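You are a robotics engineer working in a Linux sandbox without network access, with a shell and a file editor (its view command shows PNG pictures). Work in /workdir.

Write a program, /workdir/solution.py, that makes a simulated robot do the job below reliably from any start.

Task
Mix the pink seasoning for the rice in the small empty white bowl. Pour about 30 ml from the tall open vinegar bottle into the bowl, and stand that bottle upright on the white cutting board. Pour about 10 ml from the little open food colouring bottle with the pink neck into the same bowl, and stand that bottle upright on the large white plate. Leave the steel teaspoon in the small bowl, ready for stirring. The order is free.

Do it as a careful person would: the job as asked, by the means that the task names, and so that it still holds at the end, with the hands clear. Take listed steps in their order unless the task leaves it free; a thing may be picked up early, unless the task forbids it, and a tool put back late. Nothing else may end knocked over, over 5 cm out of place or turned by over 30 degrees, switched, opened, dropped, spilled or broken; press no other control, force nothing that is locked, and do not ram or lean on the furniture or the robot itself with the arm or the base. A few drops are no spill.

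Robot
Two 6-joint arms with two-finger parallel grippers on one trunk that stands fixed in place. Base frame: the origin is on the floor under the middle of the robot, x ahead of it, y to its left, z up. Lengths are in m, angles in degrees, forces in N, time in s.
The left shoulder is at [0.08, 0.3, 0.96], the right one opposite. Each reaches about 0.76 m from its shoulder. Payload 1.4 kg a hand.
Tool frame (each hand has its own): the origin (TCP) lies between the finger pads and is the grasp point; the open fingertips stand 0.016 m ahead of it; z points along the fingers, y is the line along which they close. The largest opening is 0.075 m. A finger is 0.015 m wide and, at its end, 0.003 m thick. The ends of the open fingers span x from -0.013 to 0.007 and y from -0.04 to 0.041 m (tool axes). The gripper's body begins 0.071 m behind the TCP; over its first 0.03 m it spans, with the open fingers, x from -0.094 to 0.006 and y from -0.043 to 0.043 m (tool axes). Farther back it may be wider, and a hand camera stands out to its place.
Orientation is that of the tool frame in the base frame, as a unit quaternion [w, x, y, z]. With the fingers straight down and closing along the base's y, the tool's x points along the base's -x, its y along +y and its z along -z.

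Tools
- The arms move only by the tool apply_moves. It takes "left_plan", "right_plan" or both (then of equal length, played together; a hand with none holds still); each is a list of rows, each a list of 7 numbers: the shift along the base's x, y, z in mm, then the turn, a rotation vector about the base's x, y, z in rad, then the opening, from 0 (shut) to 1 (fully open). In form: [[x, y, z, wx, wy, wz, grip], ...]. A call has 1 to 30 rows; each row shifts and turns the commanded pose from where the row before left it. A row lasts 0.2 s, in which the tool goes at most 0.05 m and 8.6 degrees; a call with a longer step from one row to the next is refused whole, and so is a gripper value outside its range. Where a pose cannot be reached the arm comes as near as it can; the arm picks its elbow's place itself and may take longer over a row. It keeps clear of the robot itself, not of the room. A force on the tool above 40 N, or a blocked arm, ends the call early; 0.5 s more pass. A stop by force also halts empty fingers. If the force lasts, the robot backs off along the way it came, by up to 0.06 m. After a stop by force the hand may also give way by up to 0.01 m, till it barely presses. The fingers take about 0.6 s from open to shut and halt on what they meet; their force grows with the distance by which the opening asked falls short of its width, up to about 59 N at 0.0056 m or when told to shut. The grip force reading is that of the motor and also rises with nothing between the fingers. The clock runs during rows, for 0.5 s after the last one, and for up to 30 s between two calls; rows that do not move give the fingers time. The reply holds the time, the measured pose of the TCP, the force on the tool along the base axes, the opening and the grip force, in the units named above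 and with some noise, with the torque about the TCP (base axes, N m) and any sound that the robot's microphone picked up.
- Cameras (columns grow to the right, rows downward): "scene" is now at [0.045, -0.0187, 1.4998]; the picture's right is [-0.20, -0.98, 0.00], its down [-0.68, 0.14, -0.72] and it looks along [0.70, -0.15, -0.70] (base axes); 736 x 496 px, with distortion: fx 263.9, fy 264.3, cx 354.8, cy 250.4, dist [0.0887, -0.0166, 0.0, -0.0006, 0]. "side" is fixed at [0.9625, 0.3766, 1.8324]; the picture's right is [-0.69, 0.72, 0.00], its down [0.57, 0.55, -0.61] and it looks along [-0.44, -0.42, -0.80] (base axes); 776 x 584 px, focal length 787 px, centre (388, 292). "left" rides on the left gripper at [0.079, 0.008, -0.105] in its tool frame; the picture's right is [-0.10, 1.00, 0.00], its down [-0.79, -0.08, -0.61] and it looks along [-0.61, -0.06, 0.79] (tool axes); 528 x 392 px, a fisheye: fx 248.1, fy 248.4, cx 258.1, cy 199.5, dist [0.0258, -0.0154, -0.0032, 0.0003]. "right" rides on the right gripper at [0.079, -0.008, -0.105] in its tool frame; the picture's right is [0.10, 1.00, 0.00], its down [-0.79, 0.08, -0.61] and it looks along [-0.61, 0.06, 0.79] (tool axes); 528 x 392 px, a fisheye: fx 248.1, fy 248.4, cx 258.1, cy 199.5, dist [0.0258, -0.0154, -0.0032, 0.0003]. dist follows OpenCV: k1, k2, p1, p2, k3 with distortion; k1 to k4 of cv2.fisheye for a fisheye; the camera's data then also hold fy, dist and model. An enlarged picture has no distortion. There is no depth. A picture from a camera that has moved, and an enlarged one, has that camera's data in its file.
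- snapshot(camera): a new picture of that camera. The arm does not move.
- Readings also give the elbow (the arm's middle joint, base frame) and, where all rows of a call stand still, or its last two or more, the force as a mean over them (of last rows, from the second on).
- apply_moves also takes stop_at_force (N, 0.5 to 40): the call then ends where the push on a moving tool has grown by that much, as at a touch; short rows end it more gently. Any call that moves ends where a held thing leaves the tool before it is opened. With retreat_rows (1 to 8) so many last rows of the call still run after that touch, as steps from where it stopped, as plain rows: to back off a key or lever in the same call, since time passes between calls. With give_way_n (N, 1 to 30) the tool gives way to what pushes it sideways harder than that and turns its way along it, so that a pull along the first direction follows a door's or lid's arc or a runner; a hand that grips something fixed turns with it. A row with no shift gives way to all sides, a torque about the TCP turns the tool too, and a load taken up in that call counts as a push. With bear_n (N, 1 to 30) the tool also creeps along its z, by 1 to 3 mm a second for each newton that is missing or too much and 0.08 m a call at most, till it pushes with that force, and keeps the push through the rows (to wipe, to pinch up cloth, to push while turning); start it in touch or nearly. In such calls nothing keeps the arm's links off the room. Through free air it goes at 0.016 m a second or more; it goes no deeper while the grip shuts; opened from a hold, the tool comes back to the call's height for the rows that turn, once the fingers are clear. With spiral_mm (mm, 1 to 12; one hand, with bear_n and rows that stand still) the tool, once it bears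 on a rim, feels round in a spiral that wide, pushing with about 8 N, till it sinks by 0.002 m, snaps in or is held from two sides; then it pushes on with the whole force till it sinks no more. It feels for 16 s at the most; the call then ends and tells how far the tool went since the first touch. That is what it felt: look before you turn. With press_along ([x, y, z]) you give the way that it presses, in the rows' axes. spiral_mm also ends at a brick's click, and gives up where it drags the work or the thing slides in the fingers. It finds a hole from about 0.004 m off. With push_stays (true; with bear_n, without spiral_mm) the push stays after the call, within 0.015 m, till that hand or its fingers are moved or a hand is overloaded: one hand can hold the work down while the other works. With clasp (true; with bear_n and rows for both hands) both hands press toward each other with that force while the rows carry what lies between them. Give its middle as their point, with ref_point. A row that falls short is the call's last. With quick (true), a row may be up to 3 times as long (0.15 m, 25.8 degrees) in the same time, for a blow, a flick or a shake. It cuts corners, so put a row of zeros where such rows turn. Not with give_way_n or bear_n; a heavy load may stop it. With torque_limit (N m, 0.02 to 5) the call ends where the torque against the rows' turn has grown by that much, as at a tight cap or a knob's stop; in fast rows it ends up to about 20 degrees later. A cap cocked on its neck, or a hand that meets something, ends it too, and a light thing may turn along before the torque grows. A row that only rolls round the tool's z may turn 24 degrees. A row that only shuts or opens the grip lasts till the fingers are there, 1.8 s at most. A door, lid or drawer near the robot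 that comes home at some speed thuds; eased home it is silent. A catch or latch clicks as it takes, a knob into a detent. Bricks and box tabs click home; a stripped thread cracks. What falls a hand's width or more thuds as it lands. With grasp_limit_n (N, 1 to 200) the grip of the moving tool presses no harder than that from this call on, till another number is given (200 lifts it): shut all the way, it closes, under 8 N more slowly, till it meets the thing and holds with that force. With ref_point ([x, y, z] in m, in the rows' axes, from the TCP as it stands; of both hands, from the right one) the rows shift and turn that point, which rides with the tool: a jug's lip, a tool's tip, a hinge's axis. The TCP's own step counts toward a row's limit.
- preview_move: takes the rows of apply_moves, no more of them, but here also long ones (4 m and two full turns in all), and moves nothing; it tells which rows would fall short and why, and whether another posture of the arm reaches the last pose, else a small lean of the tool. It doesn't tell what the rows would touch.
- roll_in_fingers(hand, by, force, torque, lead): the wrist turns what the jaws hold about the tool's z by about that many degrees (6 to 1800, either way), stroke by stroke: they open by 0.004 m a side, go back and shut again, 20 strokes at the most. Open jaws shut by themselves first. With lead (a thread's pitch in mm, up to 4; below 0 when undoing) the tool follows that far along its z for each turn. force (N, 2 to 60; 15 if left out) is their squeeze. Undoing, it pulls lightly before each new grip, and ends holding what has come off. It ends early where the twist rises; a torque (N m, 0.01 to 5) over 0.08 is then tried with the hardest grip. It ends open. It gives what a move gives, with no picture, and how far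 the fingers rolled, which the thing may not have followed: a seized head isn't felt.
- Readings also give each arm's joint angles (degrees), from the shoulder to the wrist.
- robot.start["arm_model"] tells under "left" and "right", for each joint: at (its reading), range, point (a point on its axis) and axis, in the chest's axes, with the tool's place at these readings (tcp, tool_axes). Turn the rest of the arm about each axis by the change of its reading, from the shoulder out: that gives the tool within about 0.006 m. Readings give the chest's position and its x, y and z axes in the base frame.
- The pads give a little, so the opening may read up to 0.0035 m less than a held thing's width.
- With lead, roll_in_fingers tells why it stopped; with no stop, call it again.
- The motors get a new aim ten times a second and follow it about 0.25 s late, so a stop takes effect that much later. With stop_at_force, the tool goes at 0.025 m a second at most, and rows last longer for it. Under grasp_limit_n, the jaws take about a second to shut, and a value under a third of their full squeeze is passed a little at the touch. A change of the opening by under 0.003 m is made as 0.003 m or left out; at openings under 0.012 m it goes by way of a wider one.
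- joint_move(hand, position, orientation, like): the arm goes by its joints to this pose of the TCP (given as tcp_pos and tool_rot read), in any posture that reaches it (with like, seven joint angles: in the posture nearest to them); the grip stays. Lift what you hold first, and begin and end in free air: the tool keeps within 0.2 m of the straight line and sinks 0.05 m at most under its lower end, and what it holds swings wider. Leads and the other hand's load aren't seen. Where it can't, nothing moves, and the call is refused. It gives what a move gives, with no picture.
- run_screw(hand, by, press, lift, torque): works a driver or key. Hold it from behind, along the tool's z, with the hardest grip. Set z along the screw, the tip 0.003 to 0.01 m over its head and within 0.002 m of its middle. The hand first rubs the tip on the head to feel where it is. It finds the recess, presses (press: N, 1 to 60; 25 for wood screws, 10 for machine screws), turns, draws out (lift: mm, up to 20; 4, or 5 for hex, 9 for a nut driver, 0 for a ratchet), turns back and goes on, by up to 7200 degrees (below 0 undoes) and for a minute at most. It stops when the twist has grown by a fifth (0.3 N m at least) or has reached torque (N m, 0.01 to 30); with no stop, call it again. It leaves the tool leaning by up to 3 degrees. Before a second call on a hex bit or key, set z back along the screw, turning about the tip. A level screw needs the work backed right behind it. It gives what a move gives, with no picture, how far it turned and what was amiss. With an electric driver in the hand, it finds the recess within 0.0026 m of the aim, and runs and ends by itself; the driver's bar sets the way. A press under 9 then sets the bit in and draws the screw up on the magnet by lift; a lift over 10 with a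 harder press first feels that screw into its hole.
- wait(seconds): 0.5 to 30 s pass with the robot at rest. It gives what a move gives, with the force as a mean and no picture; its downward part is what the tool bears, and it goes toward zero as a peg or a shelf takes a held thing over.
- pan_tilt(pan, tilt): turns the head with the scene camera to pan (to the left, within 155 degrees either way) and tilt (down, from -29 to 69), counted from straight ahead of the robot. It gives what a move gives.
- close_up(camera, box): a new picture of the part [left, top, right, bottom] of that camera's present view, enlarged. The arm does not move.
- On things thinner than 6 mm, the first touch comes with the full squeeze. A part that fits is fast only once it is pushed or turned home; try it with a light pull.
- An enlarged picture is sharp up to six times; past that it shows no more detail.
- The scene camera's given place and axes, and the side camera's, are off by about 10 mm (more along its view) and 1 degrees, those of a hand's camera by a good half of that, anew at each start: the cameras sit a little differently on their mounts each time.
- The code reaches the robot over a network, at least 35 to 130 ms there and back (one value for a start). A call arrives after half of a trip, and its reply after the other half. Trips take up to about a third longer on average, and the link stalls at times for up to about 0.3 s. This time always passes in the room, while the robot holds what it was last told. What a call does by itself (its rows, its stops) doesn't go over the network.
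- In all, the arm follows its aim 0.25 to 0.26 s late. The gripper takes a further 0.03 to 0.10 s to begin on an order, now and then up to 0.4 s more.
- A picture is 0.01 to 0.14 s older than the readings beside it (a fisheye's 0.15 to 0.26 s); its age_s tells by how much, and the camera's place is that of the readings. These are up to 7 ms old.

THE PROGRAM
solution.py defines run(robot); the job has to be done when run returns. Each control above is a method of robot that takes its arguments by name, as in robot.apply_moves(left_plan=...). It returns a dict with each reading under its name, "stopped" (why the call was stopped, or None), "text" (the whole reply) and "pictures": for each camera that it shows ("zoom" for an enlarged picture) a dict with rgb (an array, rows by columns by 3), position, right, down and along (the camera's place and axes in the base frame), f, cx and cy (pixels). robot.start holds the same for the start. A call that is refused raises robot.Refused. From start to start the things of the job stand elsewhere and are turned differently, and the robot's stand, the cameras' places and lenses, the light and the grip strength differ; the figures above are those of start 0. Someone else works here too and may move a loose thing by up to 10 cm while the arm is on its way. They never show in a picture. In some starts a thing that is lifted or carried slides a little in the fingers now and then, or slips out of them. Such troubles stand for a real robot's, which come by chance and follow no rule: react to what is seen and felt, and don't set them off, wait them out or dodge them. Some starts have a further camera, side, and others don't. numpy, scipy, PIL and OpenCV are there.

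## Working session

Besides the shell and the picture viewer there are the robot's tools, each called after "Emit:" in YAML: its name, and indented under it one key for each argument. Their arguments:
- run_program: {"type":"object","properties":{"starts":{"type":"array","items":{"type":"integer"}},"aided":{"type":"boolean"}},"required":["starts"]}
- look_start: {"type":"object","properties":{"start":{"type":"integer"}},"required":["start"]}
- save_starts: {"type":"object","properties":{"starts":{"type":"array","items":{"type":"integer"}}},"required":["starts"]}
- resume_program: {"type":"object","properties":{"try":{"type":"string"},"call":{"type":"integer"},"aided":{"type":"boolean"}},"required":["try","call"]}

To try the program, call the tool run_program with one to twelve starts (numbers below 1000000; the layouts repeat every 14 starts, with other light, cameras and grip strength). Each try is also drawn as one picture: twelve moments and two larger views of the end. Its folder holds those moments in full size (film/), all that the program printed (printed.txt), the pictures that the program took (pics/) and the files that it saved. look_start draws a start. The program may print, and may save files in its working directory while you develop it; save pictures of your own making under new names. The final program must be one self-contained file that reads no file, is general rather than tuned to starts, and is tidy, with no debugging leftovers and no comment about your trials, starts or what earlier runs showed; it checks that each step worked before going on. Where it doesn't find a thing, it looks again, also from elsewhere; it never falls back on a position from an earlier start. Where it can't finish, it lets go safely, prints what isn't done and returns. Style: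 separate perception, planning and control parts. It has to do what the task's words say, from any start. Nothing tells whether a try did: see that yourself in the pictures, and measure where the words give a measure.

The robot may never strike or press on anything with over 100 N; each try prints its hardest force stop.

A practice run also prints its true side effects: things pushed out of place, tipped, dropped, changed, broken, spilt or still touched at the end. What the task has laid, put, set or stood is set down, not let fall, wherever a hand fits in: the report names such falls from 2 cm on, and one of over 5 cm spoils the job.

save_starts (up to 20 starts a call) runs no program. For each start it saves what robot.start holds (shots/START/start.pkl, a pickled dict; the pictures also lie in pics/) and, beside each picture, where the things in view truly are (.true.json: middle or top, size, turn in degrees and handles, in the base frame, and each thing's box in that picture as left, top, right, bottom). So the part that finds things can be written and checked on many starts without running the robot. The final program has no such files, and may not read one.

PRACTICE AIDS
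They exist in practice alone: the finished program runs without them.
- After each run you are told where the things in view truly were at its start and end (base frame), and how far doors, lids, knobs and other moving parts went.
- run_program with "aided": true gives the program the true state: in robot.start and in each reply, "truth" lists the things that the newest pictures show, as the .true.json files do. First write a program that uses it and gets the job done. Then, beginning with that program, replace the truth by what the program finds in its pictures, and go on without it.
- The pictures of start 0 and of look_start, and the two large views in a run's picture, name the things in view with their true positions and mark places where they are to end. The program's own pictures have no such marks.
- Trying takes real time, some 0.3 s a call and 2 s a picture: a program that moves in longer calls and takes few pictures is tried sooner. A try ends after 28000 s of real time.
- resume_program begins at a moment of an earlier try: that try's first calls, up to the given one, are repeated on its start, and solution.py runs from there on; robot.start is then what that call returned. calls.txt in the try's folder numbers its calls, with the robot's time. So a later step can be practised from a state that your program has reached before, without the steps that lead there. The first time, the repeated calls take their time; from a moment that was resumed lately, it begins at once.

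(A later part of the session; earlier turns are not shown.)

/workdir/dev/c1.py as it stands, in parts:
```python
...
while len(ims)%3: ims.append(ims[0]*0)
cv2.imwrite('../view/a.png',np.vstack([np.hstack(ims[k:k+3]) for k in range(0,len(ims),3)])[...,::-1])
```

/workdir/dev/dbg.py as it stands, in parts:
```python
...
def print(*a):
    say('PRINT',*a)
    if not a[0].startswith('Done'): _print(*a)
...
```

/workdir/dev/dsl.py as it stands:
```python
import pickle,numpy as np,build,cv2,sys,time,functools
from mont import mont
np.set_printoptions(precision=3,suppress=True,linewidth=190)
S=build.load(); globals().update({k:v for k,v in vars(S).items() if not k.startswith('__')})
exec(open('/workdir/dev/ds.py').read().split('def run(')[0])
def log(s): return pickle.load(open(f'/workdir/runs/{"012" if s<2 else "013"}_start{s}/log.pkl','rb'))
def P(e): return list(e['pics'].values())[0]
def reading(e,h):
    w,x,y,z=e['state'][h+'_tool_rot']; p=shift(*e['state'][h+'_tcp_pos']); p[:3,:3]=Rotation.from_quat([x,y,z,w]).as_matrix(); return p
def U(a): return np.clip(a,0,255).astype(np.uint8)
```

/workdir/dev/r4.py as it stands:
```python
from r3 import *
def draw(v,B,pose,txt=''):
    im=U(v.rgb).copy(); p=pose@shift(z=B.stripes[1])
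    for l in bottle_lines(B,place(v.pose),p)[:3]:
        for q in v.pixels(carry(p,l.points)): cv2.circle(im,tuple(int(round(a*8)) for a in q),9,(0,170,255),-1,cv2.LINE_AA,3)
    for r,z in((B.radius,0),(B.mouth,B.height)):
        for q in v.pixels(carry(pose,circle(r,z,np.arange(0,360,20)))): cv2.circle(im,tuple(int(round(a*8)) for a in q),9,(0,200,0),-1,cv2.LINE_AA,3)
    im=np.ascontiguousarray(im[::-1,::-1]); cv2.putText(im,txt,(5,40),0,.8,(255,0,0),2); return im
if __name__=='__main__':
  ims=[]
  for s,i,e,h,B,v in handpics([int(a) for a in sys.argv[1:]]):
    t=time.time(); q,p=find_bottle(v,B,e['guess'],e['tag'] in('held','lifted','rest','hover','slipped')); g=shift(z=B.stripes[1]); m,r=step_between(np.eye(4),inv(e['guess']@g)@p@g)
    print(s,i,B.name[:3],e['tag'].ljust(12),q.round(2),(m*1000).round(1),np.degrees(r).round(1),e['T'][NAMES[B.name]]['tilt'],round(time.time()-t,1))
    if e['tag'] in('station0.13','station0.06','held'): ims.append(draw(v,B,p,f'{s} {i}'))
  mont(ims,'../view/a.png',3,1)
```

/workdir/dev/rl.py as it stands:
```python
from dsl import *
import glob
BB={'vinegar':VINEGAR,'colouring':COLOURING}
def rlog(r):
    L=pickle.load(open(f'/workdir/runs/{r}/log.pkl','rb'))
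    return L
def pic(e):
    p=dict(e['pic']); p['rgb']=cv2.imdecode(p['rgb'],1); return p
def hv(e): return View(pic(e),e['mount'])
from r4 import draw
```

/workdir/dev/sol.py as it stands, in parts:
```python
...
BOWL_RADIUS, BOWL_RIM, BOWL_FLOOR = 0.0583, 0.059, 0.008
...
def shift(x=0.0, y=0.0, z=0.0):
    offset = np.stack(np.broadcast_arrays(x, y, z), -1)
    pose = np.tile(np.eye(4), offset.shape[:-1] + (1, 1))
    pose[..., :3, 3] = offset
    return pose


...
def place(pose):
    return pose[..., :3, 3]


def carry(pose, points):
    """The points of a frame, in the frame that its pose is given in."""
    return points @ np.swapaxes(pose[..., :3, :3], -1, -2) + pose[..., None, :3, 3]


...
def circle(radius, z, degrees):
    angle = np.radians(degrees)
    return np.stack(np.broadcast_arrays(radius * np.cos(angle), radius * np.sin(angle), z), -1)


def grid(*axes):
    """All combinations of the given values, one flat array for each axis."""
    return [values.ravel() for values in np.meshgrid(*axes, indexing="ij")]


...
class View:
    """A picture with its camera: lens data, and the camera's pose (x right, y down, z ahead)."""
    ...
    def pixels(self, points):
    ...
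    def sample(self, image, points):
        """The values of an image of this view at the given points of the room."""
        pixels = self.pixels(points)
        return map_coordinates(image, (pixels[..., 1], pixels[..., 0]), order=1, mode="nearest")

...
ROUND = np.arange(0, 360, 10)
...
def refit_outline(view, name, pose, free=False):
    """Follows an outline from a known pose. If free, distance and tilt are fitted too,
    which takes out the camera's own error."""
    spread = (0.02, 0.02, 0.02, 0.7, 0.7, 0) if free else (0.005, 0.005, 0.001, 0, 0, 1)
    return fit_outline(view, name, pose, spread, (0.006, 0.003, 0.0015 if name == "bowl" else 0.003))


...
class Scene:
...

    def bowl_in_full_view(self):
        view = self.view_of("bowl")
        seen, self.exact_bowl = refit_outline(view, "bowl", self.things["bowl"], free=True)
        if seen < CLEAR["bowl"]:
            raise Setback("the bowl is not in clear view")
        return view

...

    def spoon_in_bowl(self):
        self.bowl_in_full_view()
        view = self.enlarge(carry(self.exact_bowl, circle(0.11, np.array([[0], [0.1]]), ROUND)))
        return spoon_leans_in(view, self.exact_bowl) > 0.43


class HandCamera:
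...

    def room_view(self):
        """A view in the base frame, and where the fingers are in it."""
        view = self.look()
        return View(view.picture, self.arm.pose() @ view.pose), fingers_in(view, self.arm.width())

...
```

View /workdir/view/a.png

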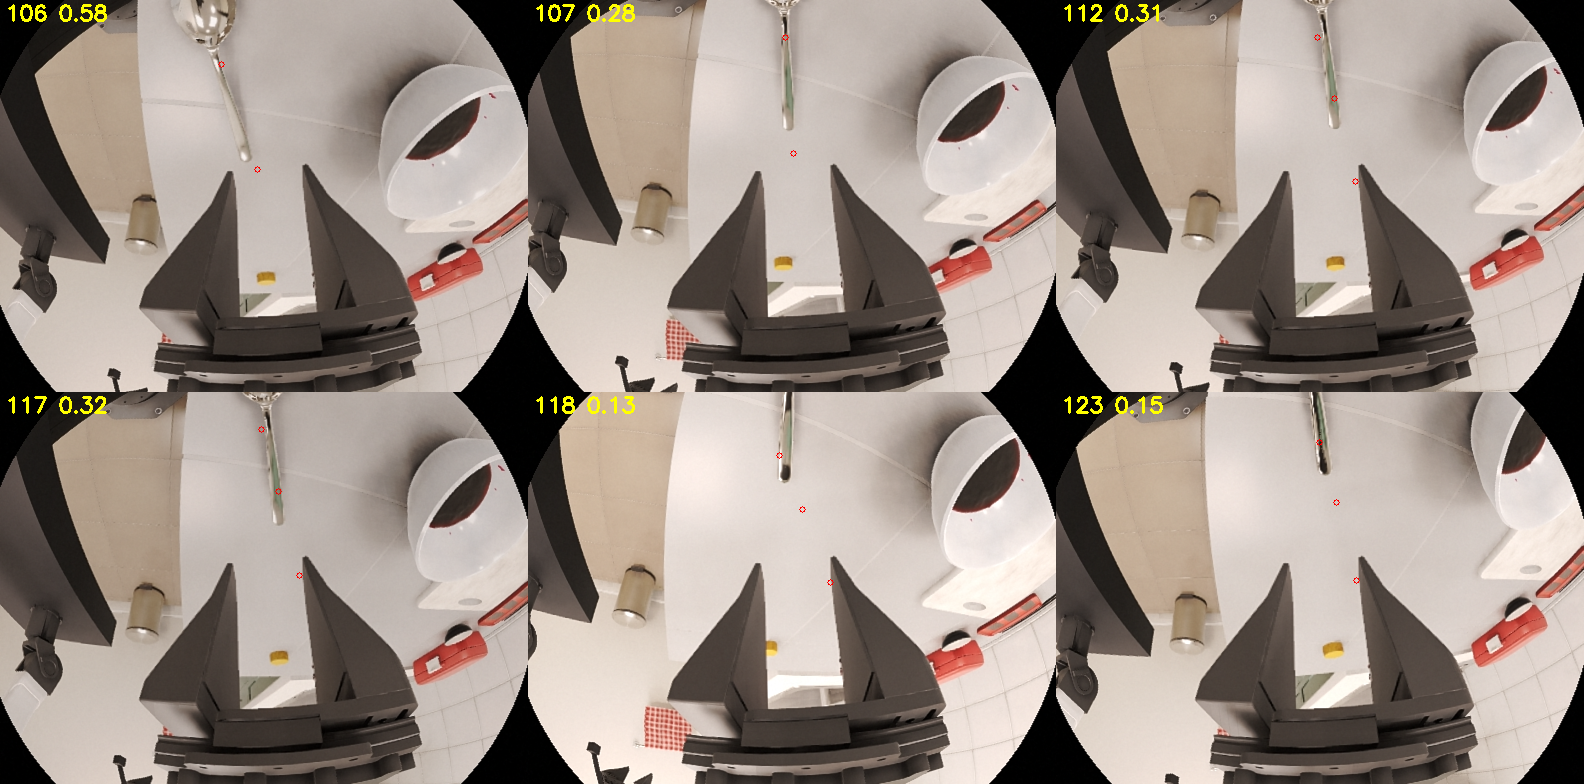

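```bash
cd /workdir/dev; grep -h 'spoon_leans_in' ../runs/02[0-9]_start*/dbg.txt | awk '{print $NF}' | tr '\n' ' '; echo; for r in ../runs/024_start*; do echo $r $(grep spoon_leans_in $r/dbg.txt | awk '{print $3,$NF}' | tr '\n' ' '); done
cat > c2.py <<'E'
import re,glob,numpy as np
for f in sorted(glob.glob('/workdir/runs/02[0-9]_start*/dbg.txt')):
    T=open(f).read().split('\n'); first={}; out=[]; mx=0
    for l in T:
        if 'update unseen' in l:
            for n,a,b in re.findall(r'(\w{3})\[\s*(-?[\d.]+)\s+(-?[\d.]+)\s*\]',l):
                p=np.array([float(a),float(b)])
                if n in first and np.linalg.norm(p-first[n])>0.012: out.append(f'{l.split()[0]}:{n}{np.linalg.norm(p-first[n])*1000:.0f}')
                first[n]=p
        m=re.search(r'agree (\w+) \[\s*(-?[\d.]+)\s+(-?[\d.]+)',l)
        if m: mx=max(mx,np.hypot(float(m[2]),float(m[3])))
    print(f.split('/')[3],'maxoff',round(mx),*out)
E
python3 c2.py
```

```text
0.25 0.60 0.25 0.56 0.37 0.23 0.20 0.56 0.25 0.76 0.21 0.71 0.23 0.74 0.26 0.60 0.29 0.75 0.64 0.77 0.64 0.63 0.68 0.60 0.48 0.67 0.41 0.39 0.40 0.35 0.38 0.33 0.29 0.66 0.63 
../runs/024_start133 p129] 0.64
../runs/024_start136 p140] 0.77
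../runs/024_start138 p105] 0.64
../runs/024_start32 p94] 0.63
../runs/024_start33 p104] 0.68
../runs/024_start34 p103] 0.60
../runs/024_start36 p101] 0.48
../runs/024_start37 p92] 0.67
../runs/024_start39
../runs/024_start41 p100] 0.41 p120] 0.39 p140] 0.40 p160] 0.35 p180] 0.38 p200] 0.33 p220] 0.29
../runs/024_start44 p94] 0.66
../runs/024_start45 p108] 0.63
020_start20 maxoff 16 326:col323 499:vin147 602:vin423
020_start21 maxoff 26 169:col294 385:vin457 439:vin178 495:vin228
020_start22 maxoff 23 152:col288 339:vin407
020_start23 maxoff 18 138:col248 299:vin244
020_start24 maxoff 0
020_start25 maxoff 28 140:col202 302:vin157 404:vin338
020_start26 maxoff 44 79:col47
020_start27 maxoff 25 166:col198 324:vin317 324:yel12 486:vin244
020_start28 maxoff 29 147:col261 311:vin403 368:vin402
020_start29 maxoff 23 152:col179 385:vin201
020_start30 maxoff 11 141:col149 303:vin141 360:vin418
020_start31 maxoff 11 174:col201 341:vin246
024_start133 maxoff 16 157:col294 367:vin438 421:vin17 483:vin398 553:spo151
024_start136 maxoff 19 146:col200 255:vin86 415:vin30 473:vin409 588:spo393
024_start138 maxoff 15 162:col181 351:vin204 424:spo183
024_start32 maxoff 26 156:col250 306:vin215 380:spo170
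024_start33 maxoff 7 173:col149 354:vin432 354:yel13 422:spo219
024_start34 maxoff 25 160:col296 332:vin164 401:spo237
024_start36 maxoff 24 131:col305 308:vin448 345:spo52 404:spo149
024_start37 maxoff 18 156:col241 299:vin254 369:spo142
024_start39 maxoff 52 135:col202 324:vin180 382:vin432
024_start41 maxoff 22 153:col194 334:vin445 334:yel13 410:spo158
024_start44 maxoff 27 149:col145 302:vin219 372:spo132
024_start45 maxoff 13 156:col208 345:vin259 380:spo78 442:spo212
```

```bash
cd /workdir/dev; cat > c3.py <<'E'
from rl import *
import sys
ims=[]
for r in sorted(glob.glob('/workdir/runs/024_start*')):
    L=rlog(r.split('/')[-1])
    es=[e for e in L if 'spoon_in_bowl' in e['stack'] and 'bowl_in_full_view' not in e['stack']]
    if not es: continue
    im=cv2.resize(U(pic(es[0])['rgb']),(400,400)); cv2.putText(im,r.split('_')[-1],(5,20),0,.7,(255,255,0),2); ims.append(im)
while len(ims)%4: ims.append(ims[0]*0)
cv2.imwrite('../view/a.png',np.vstack([np.hstack(ims[k:k+4]) for k in range(0,len(ims),4)])[...,::-1])
E
python3 c3.py
```

```text
(no output)
```

View /workdir/view/a.png

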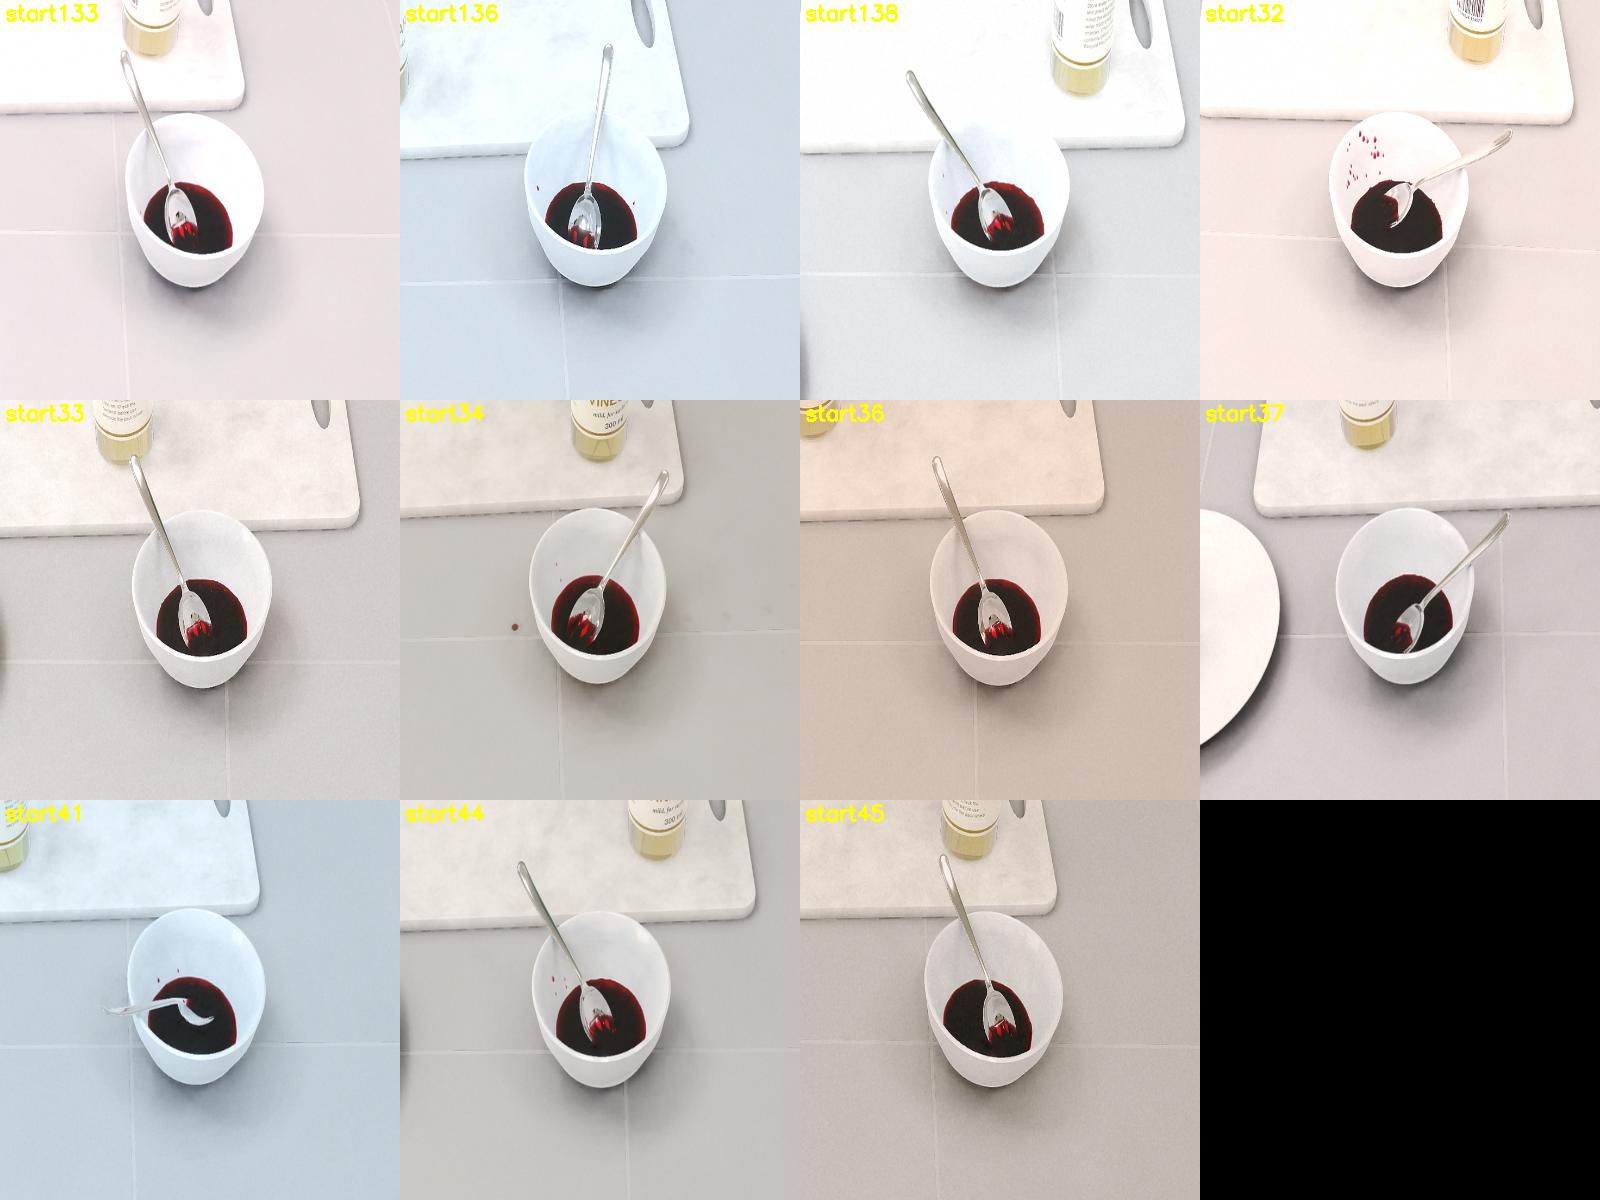

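```bash
cd /workdir/dev; head -40 ../runs/020_start26/dbg.txt | cut -c1-230; echo; grep -A14 'take_spoon left' ../runs/024_start36/dbg.txt | grep -v 'update' | cut -c1-200; echo;  grep -A14 'take_spoon left' ../runs/024_start45/dbg.txt | grep -v update| cut -c1-200; ls ../runs/024_start45; cat ../runs/024_start45/*.txt | grep -i 'moved\|someone' | head
```

```text
17 [12 p2] camera_mount [ 4.  2. -3.] [-0.   0.   0.5]
23 [20 p5] camera_mount [-2.  3.  9.] [-0.1 -0.1 -0.3]
24 [24 p8] find_spoon 0.56 [ 0.447 -0.126  0.9  ] -96 None
24 [24 p8] update unseen [] boa[ 0.886 -0.031] pla[0.53  0.233] bow[ 0.648 -0.04 ] vin[ 0.605 -0.17 ] col[0.517 0.05 ] pin[0.701 0.337] yel[ 0.593 -0.429] spo[ 0.454 -0.056]
24 [25 p9] refit_outline bowl 0.98 [-43.   4.  39.] [-0.2 -1.3  0. ]
24 [26 p10] refit_outline bowl 0.98 [ 0.  0. -0.] [-0. -0.  0.]
24 [26 p10] pool_volume 0.0
24 [26 p10] plan_errand right 6.89 True [-0.004  0.     0.051]
38 [30 p11] find_bottle col False 0.92 [-35.  28.   6.] [ 0.6  0.1 -0. ] None
38 [30 p11] agree right [-44.   6.   0.] rise -6 skew [0. 0. 0.] [ 0.3 -0.1 -0.5]
41 [33 p12] find_bottle col False 0.96 [1. 0. 0.] [0.2 0.7 0. ] None
41 [33 p12] agree right [-42.   7.   0.] rise -8 skew [0. 0. 0.] [ 0.4 -0.8 -0.7]
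45 [37 p13] find_bottle col False 0.96 [-0. -3. -1.] [0.5 0.7 0. ] None
45 [37 p13] agree right [-40.   5.   0.] rise -7 skew [0. 0. 0.] [ 0.6 -1.5 -1.1]
48 [39 p14] find_bottle col False 0.92 [ 1.  1. -2.] [-0.7  0.7  0. ] None
48 [39 p14] agree right [-40.   5.   0.] rise -6 skew [0. 0. 0.] [ 0.3 -2.2 -0.5]
58 [47 p15] find_bottle col True 0.92 [-2. -0.  1.] [-0.9 -0.2  0. ] None
58 [47 p15] pick w [0.0296, 0.0304]
58 [47 p15] pour inf toward -180.0 twist -70 above 0.03 aside [-0.06 -0.06  0.  ]
64 [50 p16] find_bottle col True 1.00 [-0.  0.  0.] [-0.5 -0.2 -0. ] None
68 [53 p16] lower_to_touch True [ 4.  4. -0.]
70 [55 p17] find_bottle col True 1.00 [-1.  0.  0.] [-0.6  1.6  0. ] None
70 [55 p17] check_hold True secure True [ 0.001 -0.     0.053] 26.9
74 [57 p17] put w [0.0296, 0.0585]
79 [60 p19] find_spoon 0.55 [ 0.447 -0.126  0.9  ] -96 None
79 [60 p19] update unseen [] boa[ 0.886 -0.031] pla[0.53  0.233] bow[ 0.648 -0.04 ] vin[ 0.605 -0.17 ] col[0.472 0.038] pin[0.701 0.337] yel[ 0.593 -0.429] spo[ 0.454 -0.056]
79 [61 p20] refit_outline bowl 0.98 [-43.   2.  39.] [-0.  -1.3  0. ]
79 [62 p21] refit_outline bowl 0.97 [ 0.  0. -0.] [-0.  0.  0.]
79 [62 p21] pool_volume 0.0
79 [62 p21] plan_errand right 4.62 True [-0.004  0.     0.051]
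94 [68 p22] find_bottle col False 0.96 [2. 1. 6.] [ 0.4 -2.7  0. ] None
94 [68 p22] agree right [-41.   5.   0.] rise -6 skew [0. 0. 0.] [ 0.4  0.4 -0.8]
97 [71 p23] find_bottle col False 1.00 [ 2. -2. -0.] [-0.4  1.1 -0. ] None
97 [71 p23] agree right [-38.   6.   0.] rise -7 skew [0. 0. 0.] [ 0.3 -0.7 -0.5]
100 [74 p24] find_bottle col False 1.00 [ 0. -0. -1.] [-0.3  0.7  0. ] None
100 [74 p24] agree right [-37.   6.   0.] rise -7 skew [0. 0. 0.] [ 0.1 -1.4 -0.3]
103 [76 p25] find_bottle col False 0.96 [-1. -0. -1.] [ 0.5  0.7 -0. ] None
103 [76 p25] agree right [-38.   6.   0.] rise -6 skew [0. 0. 0.] [ 0.4 -2.1 -0.7]
112 [83 p26] find_bottle col True 0.96 [-1. -0. -0.] [-0.8 -0.6 -0. ] None
112 [83 p26] pick w [0.0296, 0.0308]

316 [208 p89] take_spoon left 3.26 (array([ 0.12 , -0.   ,  0.014]), 0.036)
316 [208 p89] take_spoon right 2.05 (array([0.092, 0.002, 0.016]), 0.036)
338 [213 p90] find_spoon 0.18 [ 0.425 -0.018  0.9  ] 88 None
339 PRINT Trying again: the spoon is not where it was
345 [217 p92] find_spoon 0.59 [ 0.435 -0.091  0.9  ] 96 None
345 [219 p94] find_spoon 0.58 [ 0.435 -0.091  0.9  ] 96 None
345 [219 p94] take_spoon left 3.88 (array([0.121, 0.001, 0.013]), 0.036)
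345 [219 p94] take_spoon right 2.36 (array([0.092, 0.002, 0.016]), 0.036)
365 [223 p95] find_spoon 0.70 [ 0.427 -0.09   0.9  ] 92 None
365 [223 p95] agree right [-13.   1.   0.] rise 0 skew [0. 0. 0.] [0. 0. 0.]
371 [227 p95] lower_to_touch True [-0.  1.  6.]
372 [229 p96] find_spoon 0.69 [ 0.427 -0.092  0.9  ] 92 None
372 [229 p96] agree right [-13.  -2.   0.] rise -4 skew [0. 0. 0.] [0. 0. 0.]
380 [235 p96] lower_to_touch True [1. 1. 2.]
385 [238 p96] take_spoon w [0.075, 0.0067]
392 [241 p97] refit_outline bowl 0.96 [-21.  -6.  24.] [ 0.2 -0.5  0. ]
399 [245 p97] lay_spoon w [0.075, 0.0238]
404 [248 p99] find_spoon 0.43 [0.341 0.534 0.9  ] 90 None
404 [249 p100] refit_outline bowl 0.98 [-21.   2.  23.] [ 0.2 -0.6 -0. ]
404 [250 p101] spoon_leans_in 0.48

345 [218 p96] take_spoon left 4.89 (array([0.121, 0.001, 0.013]), 0.036)
345 [218 p96] take_spoon right 2.36 (array([0.092, 0.002, 0.016]), 0.036)
372 [224 p97] find_spoon 0.12 [ 0.4   -0.126  0.9  ] 98 None
373 PRINT Trying again: the spoon is not where it was
380 [228 p99] find_spoon 0.63 [ 0.399 -0.241  0.9  ] 90 None
380 [230 p101] find_spoon 0.63 [ 0.399 -0.241  0.9  ] 90 None
380 [230 p101] take_spoon left 5.96 (array([0.106, 0.002, 0.011]), 0.036)
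380 [230 p101] take_spoon right 1.59 (array([0.092, 0.002, 0.016]), 0.036)
400 [235 p102] find_spoon 0.66 [ 0.406 -0.24   0.9  ] 90 None
400 [235 p102] agree right [7. 1. 0.] rise -6 skew [0. 0. 0.] [-1.2  1.5  2.5]
406 [240 p102] lower_to_touch True [ 1.  0. -1.]
409 [243 p103] find_spoon 0.70 [ 0.408 -0.243  0.9  ] 90 None
409 [243 p103] agree right [ 9. -2.  0.] rise -3 skew [0. 0. 0.] [-1.2  1.5  2.5]
415 [248 p103] lower_to_touch True [ 0. -1.  2.]
420 [251 p103] take_spoon w [0.0303, 0.0057]
430 [256 p104] refit_outline bowl 0.80 [-10.   3.  10.] [-0.4  0.2 -0. ]
437 [261 p104] lay_spoon w [0.0303, 0.0234]
442 [264 p106] find_spoon 0.37 [0.338 0.308 0.9  ] -90 None
442 [265 p107] refit_outline bowl 0.95 [-8.  1.  9.] [-0.2 -0.  -0. ]
442 [266 p108] spoon_leans_in 0.63
calls.txt
dbg.txt
film
film.png
log.pkl
pics
printed.txt
solution.py
```

```bash
cd /workdir/dev; cat > c4.py <<'E'
from rl import *
ims=[]
for r in sorted(glob.glob('/workdir/runs/02[04]_start*')):
    n=r.split('/')[-1]; L=rlog(n); o=[]
    for i,e in enumerate(L):
        if 'pose' in e and 'room_view' in e['stack'] and 'spoon' in e['stack']:
            v=View(pic(e),e['pose']); s,p=e['res']
            px=v.pixels(carry(p,place(shift(np.array([-.03,0,.14,.17]),0,0.006))))
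            if len(o)==1:
                im=np.ascontiguousarray(v.rgb.astype(np.uint8))
                for q in v.pixels(carry(p,place(shift(np.array([0,.044,.14]),0,0.006)))): cv2.circle(im,tuple(int(x) for x in q),4,(255,0,0),1)
                im=im[:300,130:396].copy(); cv2.putText(im,f'{n[9:]} {s:.2f}',(5,290),0,.7,(255,255,0),2); ims.append(im)
            o.append(f'{s:.2f} y{px[:,1].round().astype(int)}')
    print(n,*o[:3])
while len(ims)%7: ims.append(ims[0]*0)
cv2.imwrite('../view/a.png',np.vstack([np.hstack(ims[k:k+7]) for k in range(0,len(ims),7)])[...,::-1])
E
python3 c4.py
```

```text
020_start20
020_start21 0.50 y[-71 -18 161 182] 0.57 y[-62  -9 167 187]
020_start22 0.68 y[-30  16 181 202] 0.69 y[-52  -5 172 194]
020_start23
020_start24
020_start25 0.67 y[-44   9 176 194] 0.59 y[-68 -16 161 182] 0.54 y[-69 -17 159 180]
020_start26
020_start27 0.68 y[-18  21 193 220] 0.66 y[-21  17 191 218]
020_start28 0.43 y[-81 -28 162 184] 0.51 y[-68 -16 158 179]
020_start29 0.63 y[-39   5 185 210] 0.67 y[-39   4 183 208]
020_start30 0.69 y[-57  -4 170 189] 0.61 y[-71 -19 163 184]
020_start31 0.73 y[-30  15 178 199] 0.73 y[-36  10 176 197]
024_start133 0.39 y[-73 -23 155 176] 0.50 y[-75 -21 165 186]
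024_start136 0.63 y[-51 -10 170 196] 0.67 y[-35   7 182 207] 0.72 y[-14  25 195 221]
024_start138 0.68 y[-36   7 184 209] 0.69 y[-34   8 183 208]
024_start32 0.63 y[219 205  88  43] 0.65 y[219 206  91  48]
024_start33 0.37 y[-80 -29 158 180] 0.35 y[-89 -37 157 179]
024_start34 0.56 y[-75 -22 161 182] 0.55 y[-72 -22 157 178]
024_start36 0.18 y[-14  32 184 204] 0.70 y[-46  -1 171 194] 0.69 y[-54  -6 172 195]
024_start37 0.54 y[204 193  95  55] 0.58 y[197 184  66  18]
024_start39 0.58 y[-60  -8 169 189] 0.28 y[-91 -39 154 176] 0.31 y[-13  37 182 198]
024_start41 0.61 y[209 194  66  20] 0.66 y[209 194  66  21]
024_start44 0.68 y[-51  -1 164 183] 0.65 y[-59 -10 159 179]
024_start45 0.12 y[ 15  60 201 218] 0.66 y[-52  -7 167 190] 0.70 y[-43   3 174 196]
```

View /workdir/view/a.png

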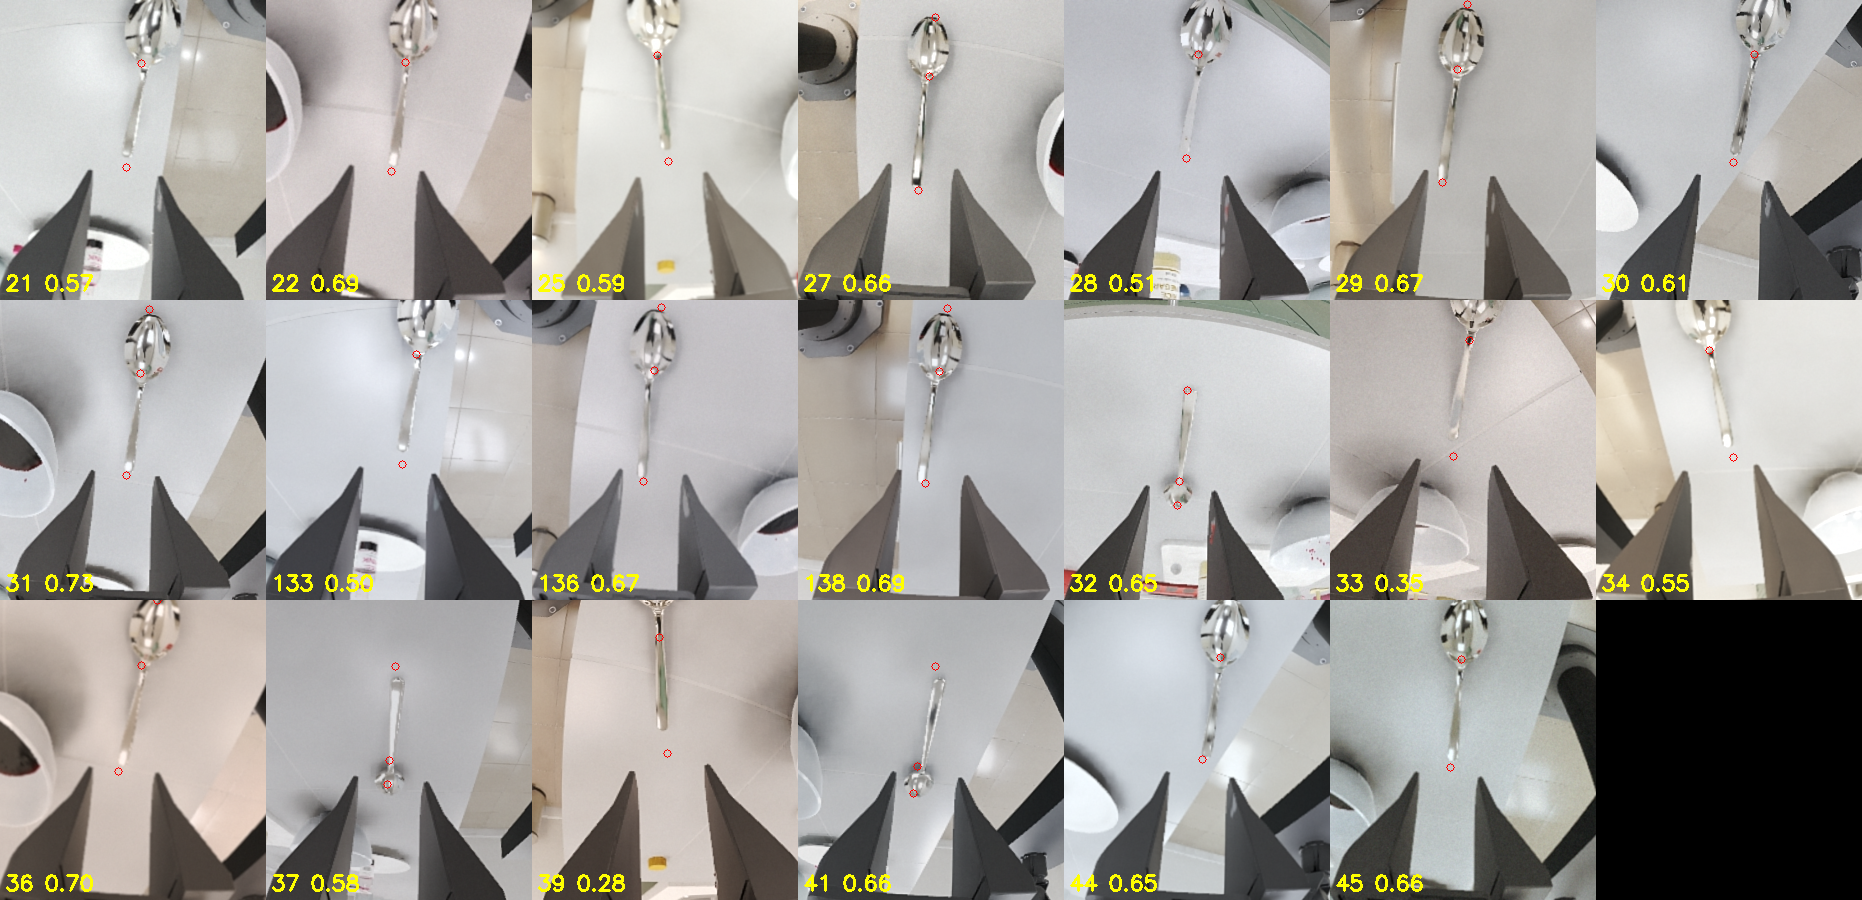

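```bash
cd /workdir/dev; cat ed.py; cp -r parts parts_024; cat > c5.py <<'E'
from rl import *
def share(view,bowl):
    x,y=grid(*[np.arange(-0.032,0.0321,0.001)]*2)
    points=place(shift(x,y,0.02))[np.hypot(x,y)<0.032]
    eye=carry(inv(bowl),place(view.pose)[None])[0]
    at_rim=points+(eye-points)*(BOWL_RIM-0.02)/(eye[2]-0.02)
    points=points[norm(at_rim[:,:2],axis=-1)<BOWL_RADIUS-0.008]
    green=view.rgb[...,1]
    wall=np.median(view.sample(green,carry(bowl,circle(0.052,0.047,ROUND))))
    return (view.sample(green,carry(bowl,points))>0.45*wall).mean(),len(points)
for r in sorted(glob.glob('/workdir/runs/02[04]_start*')):
    n=r.split('/')[-1]; L=rlog(n)
    es=[e for e in L if 'bowl' in e]
    if not es: continue
    last=[e for e in es if e['res'] and e['res']>30 and 'serve' in e['stack'] and 'dose' not in e['stack']]
    if not last: continue
    b=last[-1]['bowl']; o=[]
    for e in L:
        if 'spoon_in_bowl' in e['stack'] and 'bowl_in_full_view' in e['stack']:
            v=View(pic(e)); s,bb=refit_outline(v,'bowl',b); o.append('%.3f'%share(v,bb)[0])
    print(n,'absent',*['%.3f'%share(View(pic(e)),e['bowl'])[0] for e in last],'| checks',*o, share(v,b)[1])
E
python3 c5.py
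```

```text
def sub(f,a,b):
    f={'h':'parts/00_head.py','g':'parts/10_geometry.py','v':'parts/20_perception.py','p':'parts/30_planning.py','c':'parts/40_control.py','j':'parts/50_job.py'}.get(f,f)
    f='/workdir/dev/'+f; s=open(f).read(); assert s.count(a)>=1,(f,a); open(f,'w').write(s.replace(a,b))
import re
def between(f,a,b,new):
    f={'h':'parts/00_head.py','g':'parts/10_geometry.py','v':'parts/20_perception.py','p':'parts/30_planning.py','c':'parts/40_control.py','j':'parts/50_job.py'}.get(f,f)
    f='/workdir/dev/'+f; s=open(f).read(); i=s.index(a); j=s.index(b,i) if b else len(s); open(f,'w').write(s[:i]+new+s[j:])Traceback (most recent call last):
  File "/workdir/dev/c5.py", line 21, in <module>
    print(n,'absent',*['%.3f'%share(View(pic(e)),e['bowl'])[0] for e in last],'| checks',*o, share(v,b)[1])
                                                                                                   ^
NameError: name 'v' is not defined. Did you mean: 'hv'?
```

```bash
cd /workdir/dev; sed -i 's/, share(v,b)\[1\])/)/' c5.py; python3 c5.py
```

```text
020_start20 absent 0.000 0.000 | checks
020_start21 absent 0.000 0.000 0.000 | checks 0.000 0.275
020_start22 absent 0.000 | checks 0.000 0.224
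020_start23 absent 0.000 | checks 0.000
020_start25 absent 0.000 | checks 0.000 0.000 0.247
020_start27 absent 0.000 | checks 0.000 0.267
020_start28 absent 0.000 0.000 | checks 0.000 0.165
020_start29 absent 0.000 | checks 0.000 0.285
020_start30 absent 0.000 0.000 | checks 0.000 0.254
020_start31 absent 0.000 | checks 0.000 0.258
024_start133 absent 0.000 0.000 0.000 0.000 | checks 0.295
024_start136 absent 0.000 0.000 0.000 | checks 0.349
024_start138 absent 0.000 | checks 0.262
024_start32 absent 0.000 0.000 | checks 0.147
024_start33 absent 0.000 | checks 0.261
024_start34 absent 0.000 | checks 0.254
024_start36 absent 0.000 0.000 | checks 0.274
024_start37 absent 0.000 | checks 0.191
024_start39 absent 0.000 0.000 | checks
024_start41 absent 0.000 | checks 0.140 0.139 0.140 0.138 0.138 0.136 0.139
024_start44 absent 0.000 | checks 0.239
024_start45 absent 0.000 | checks 0.256
```

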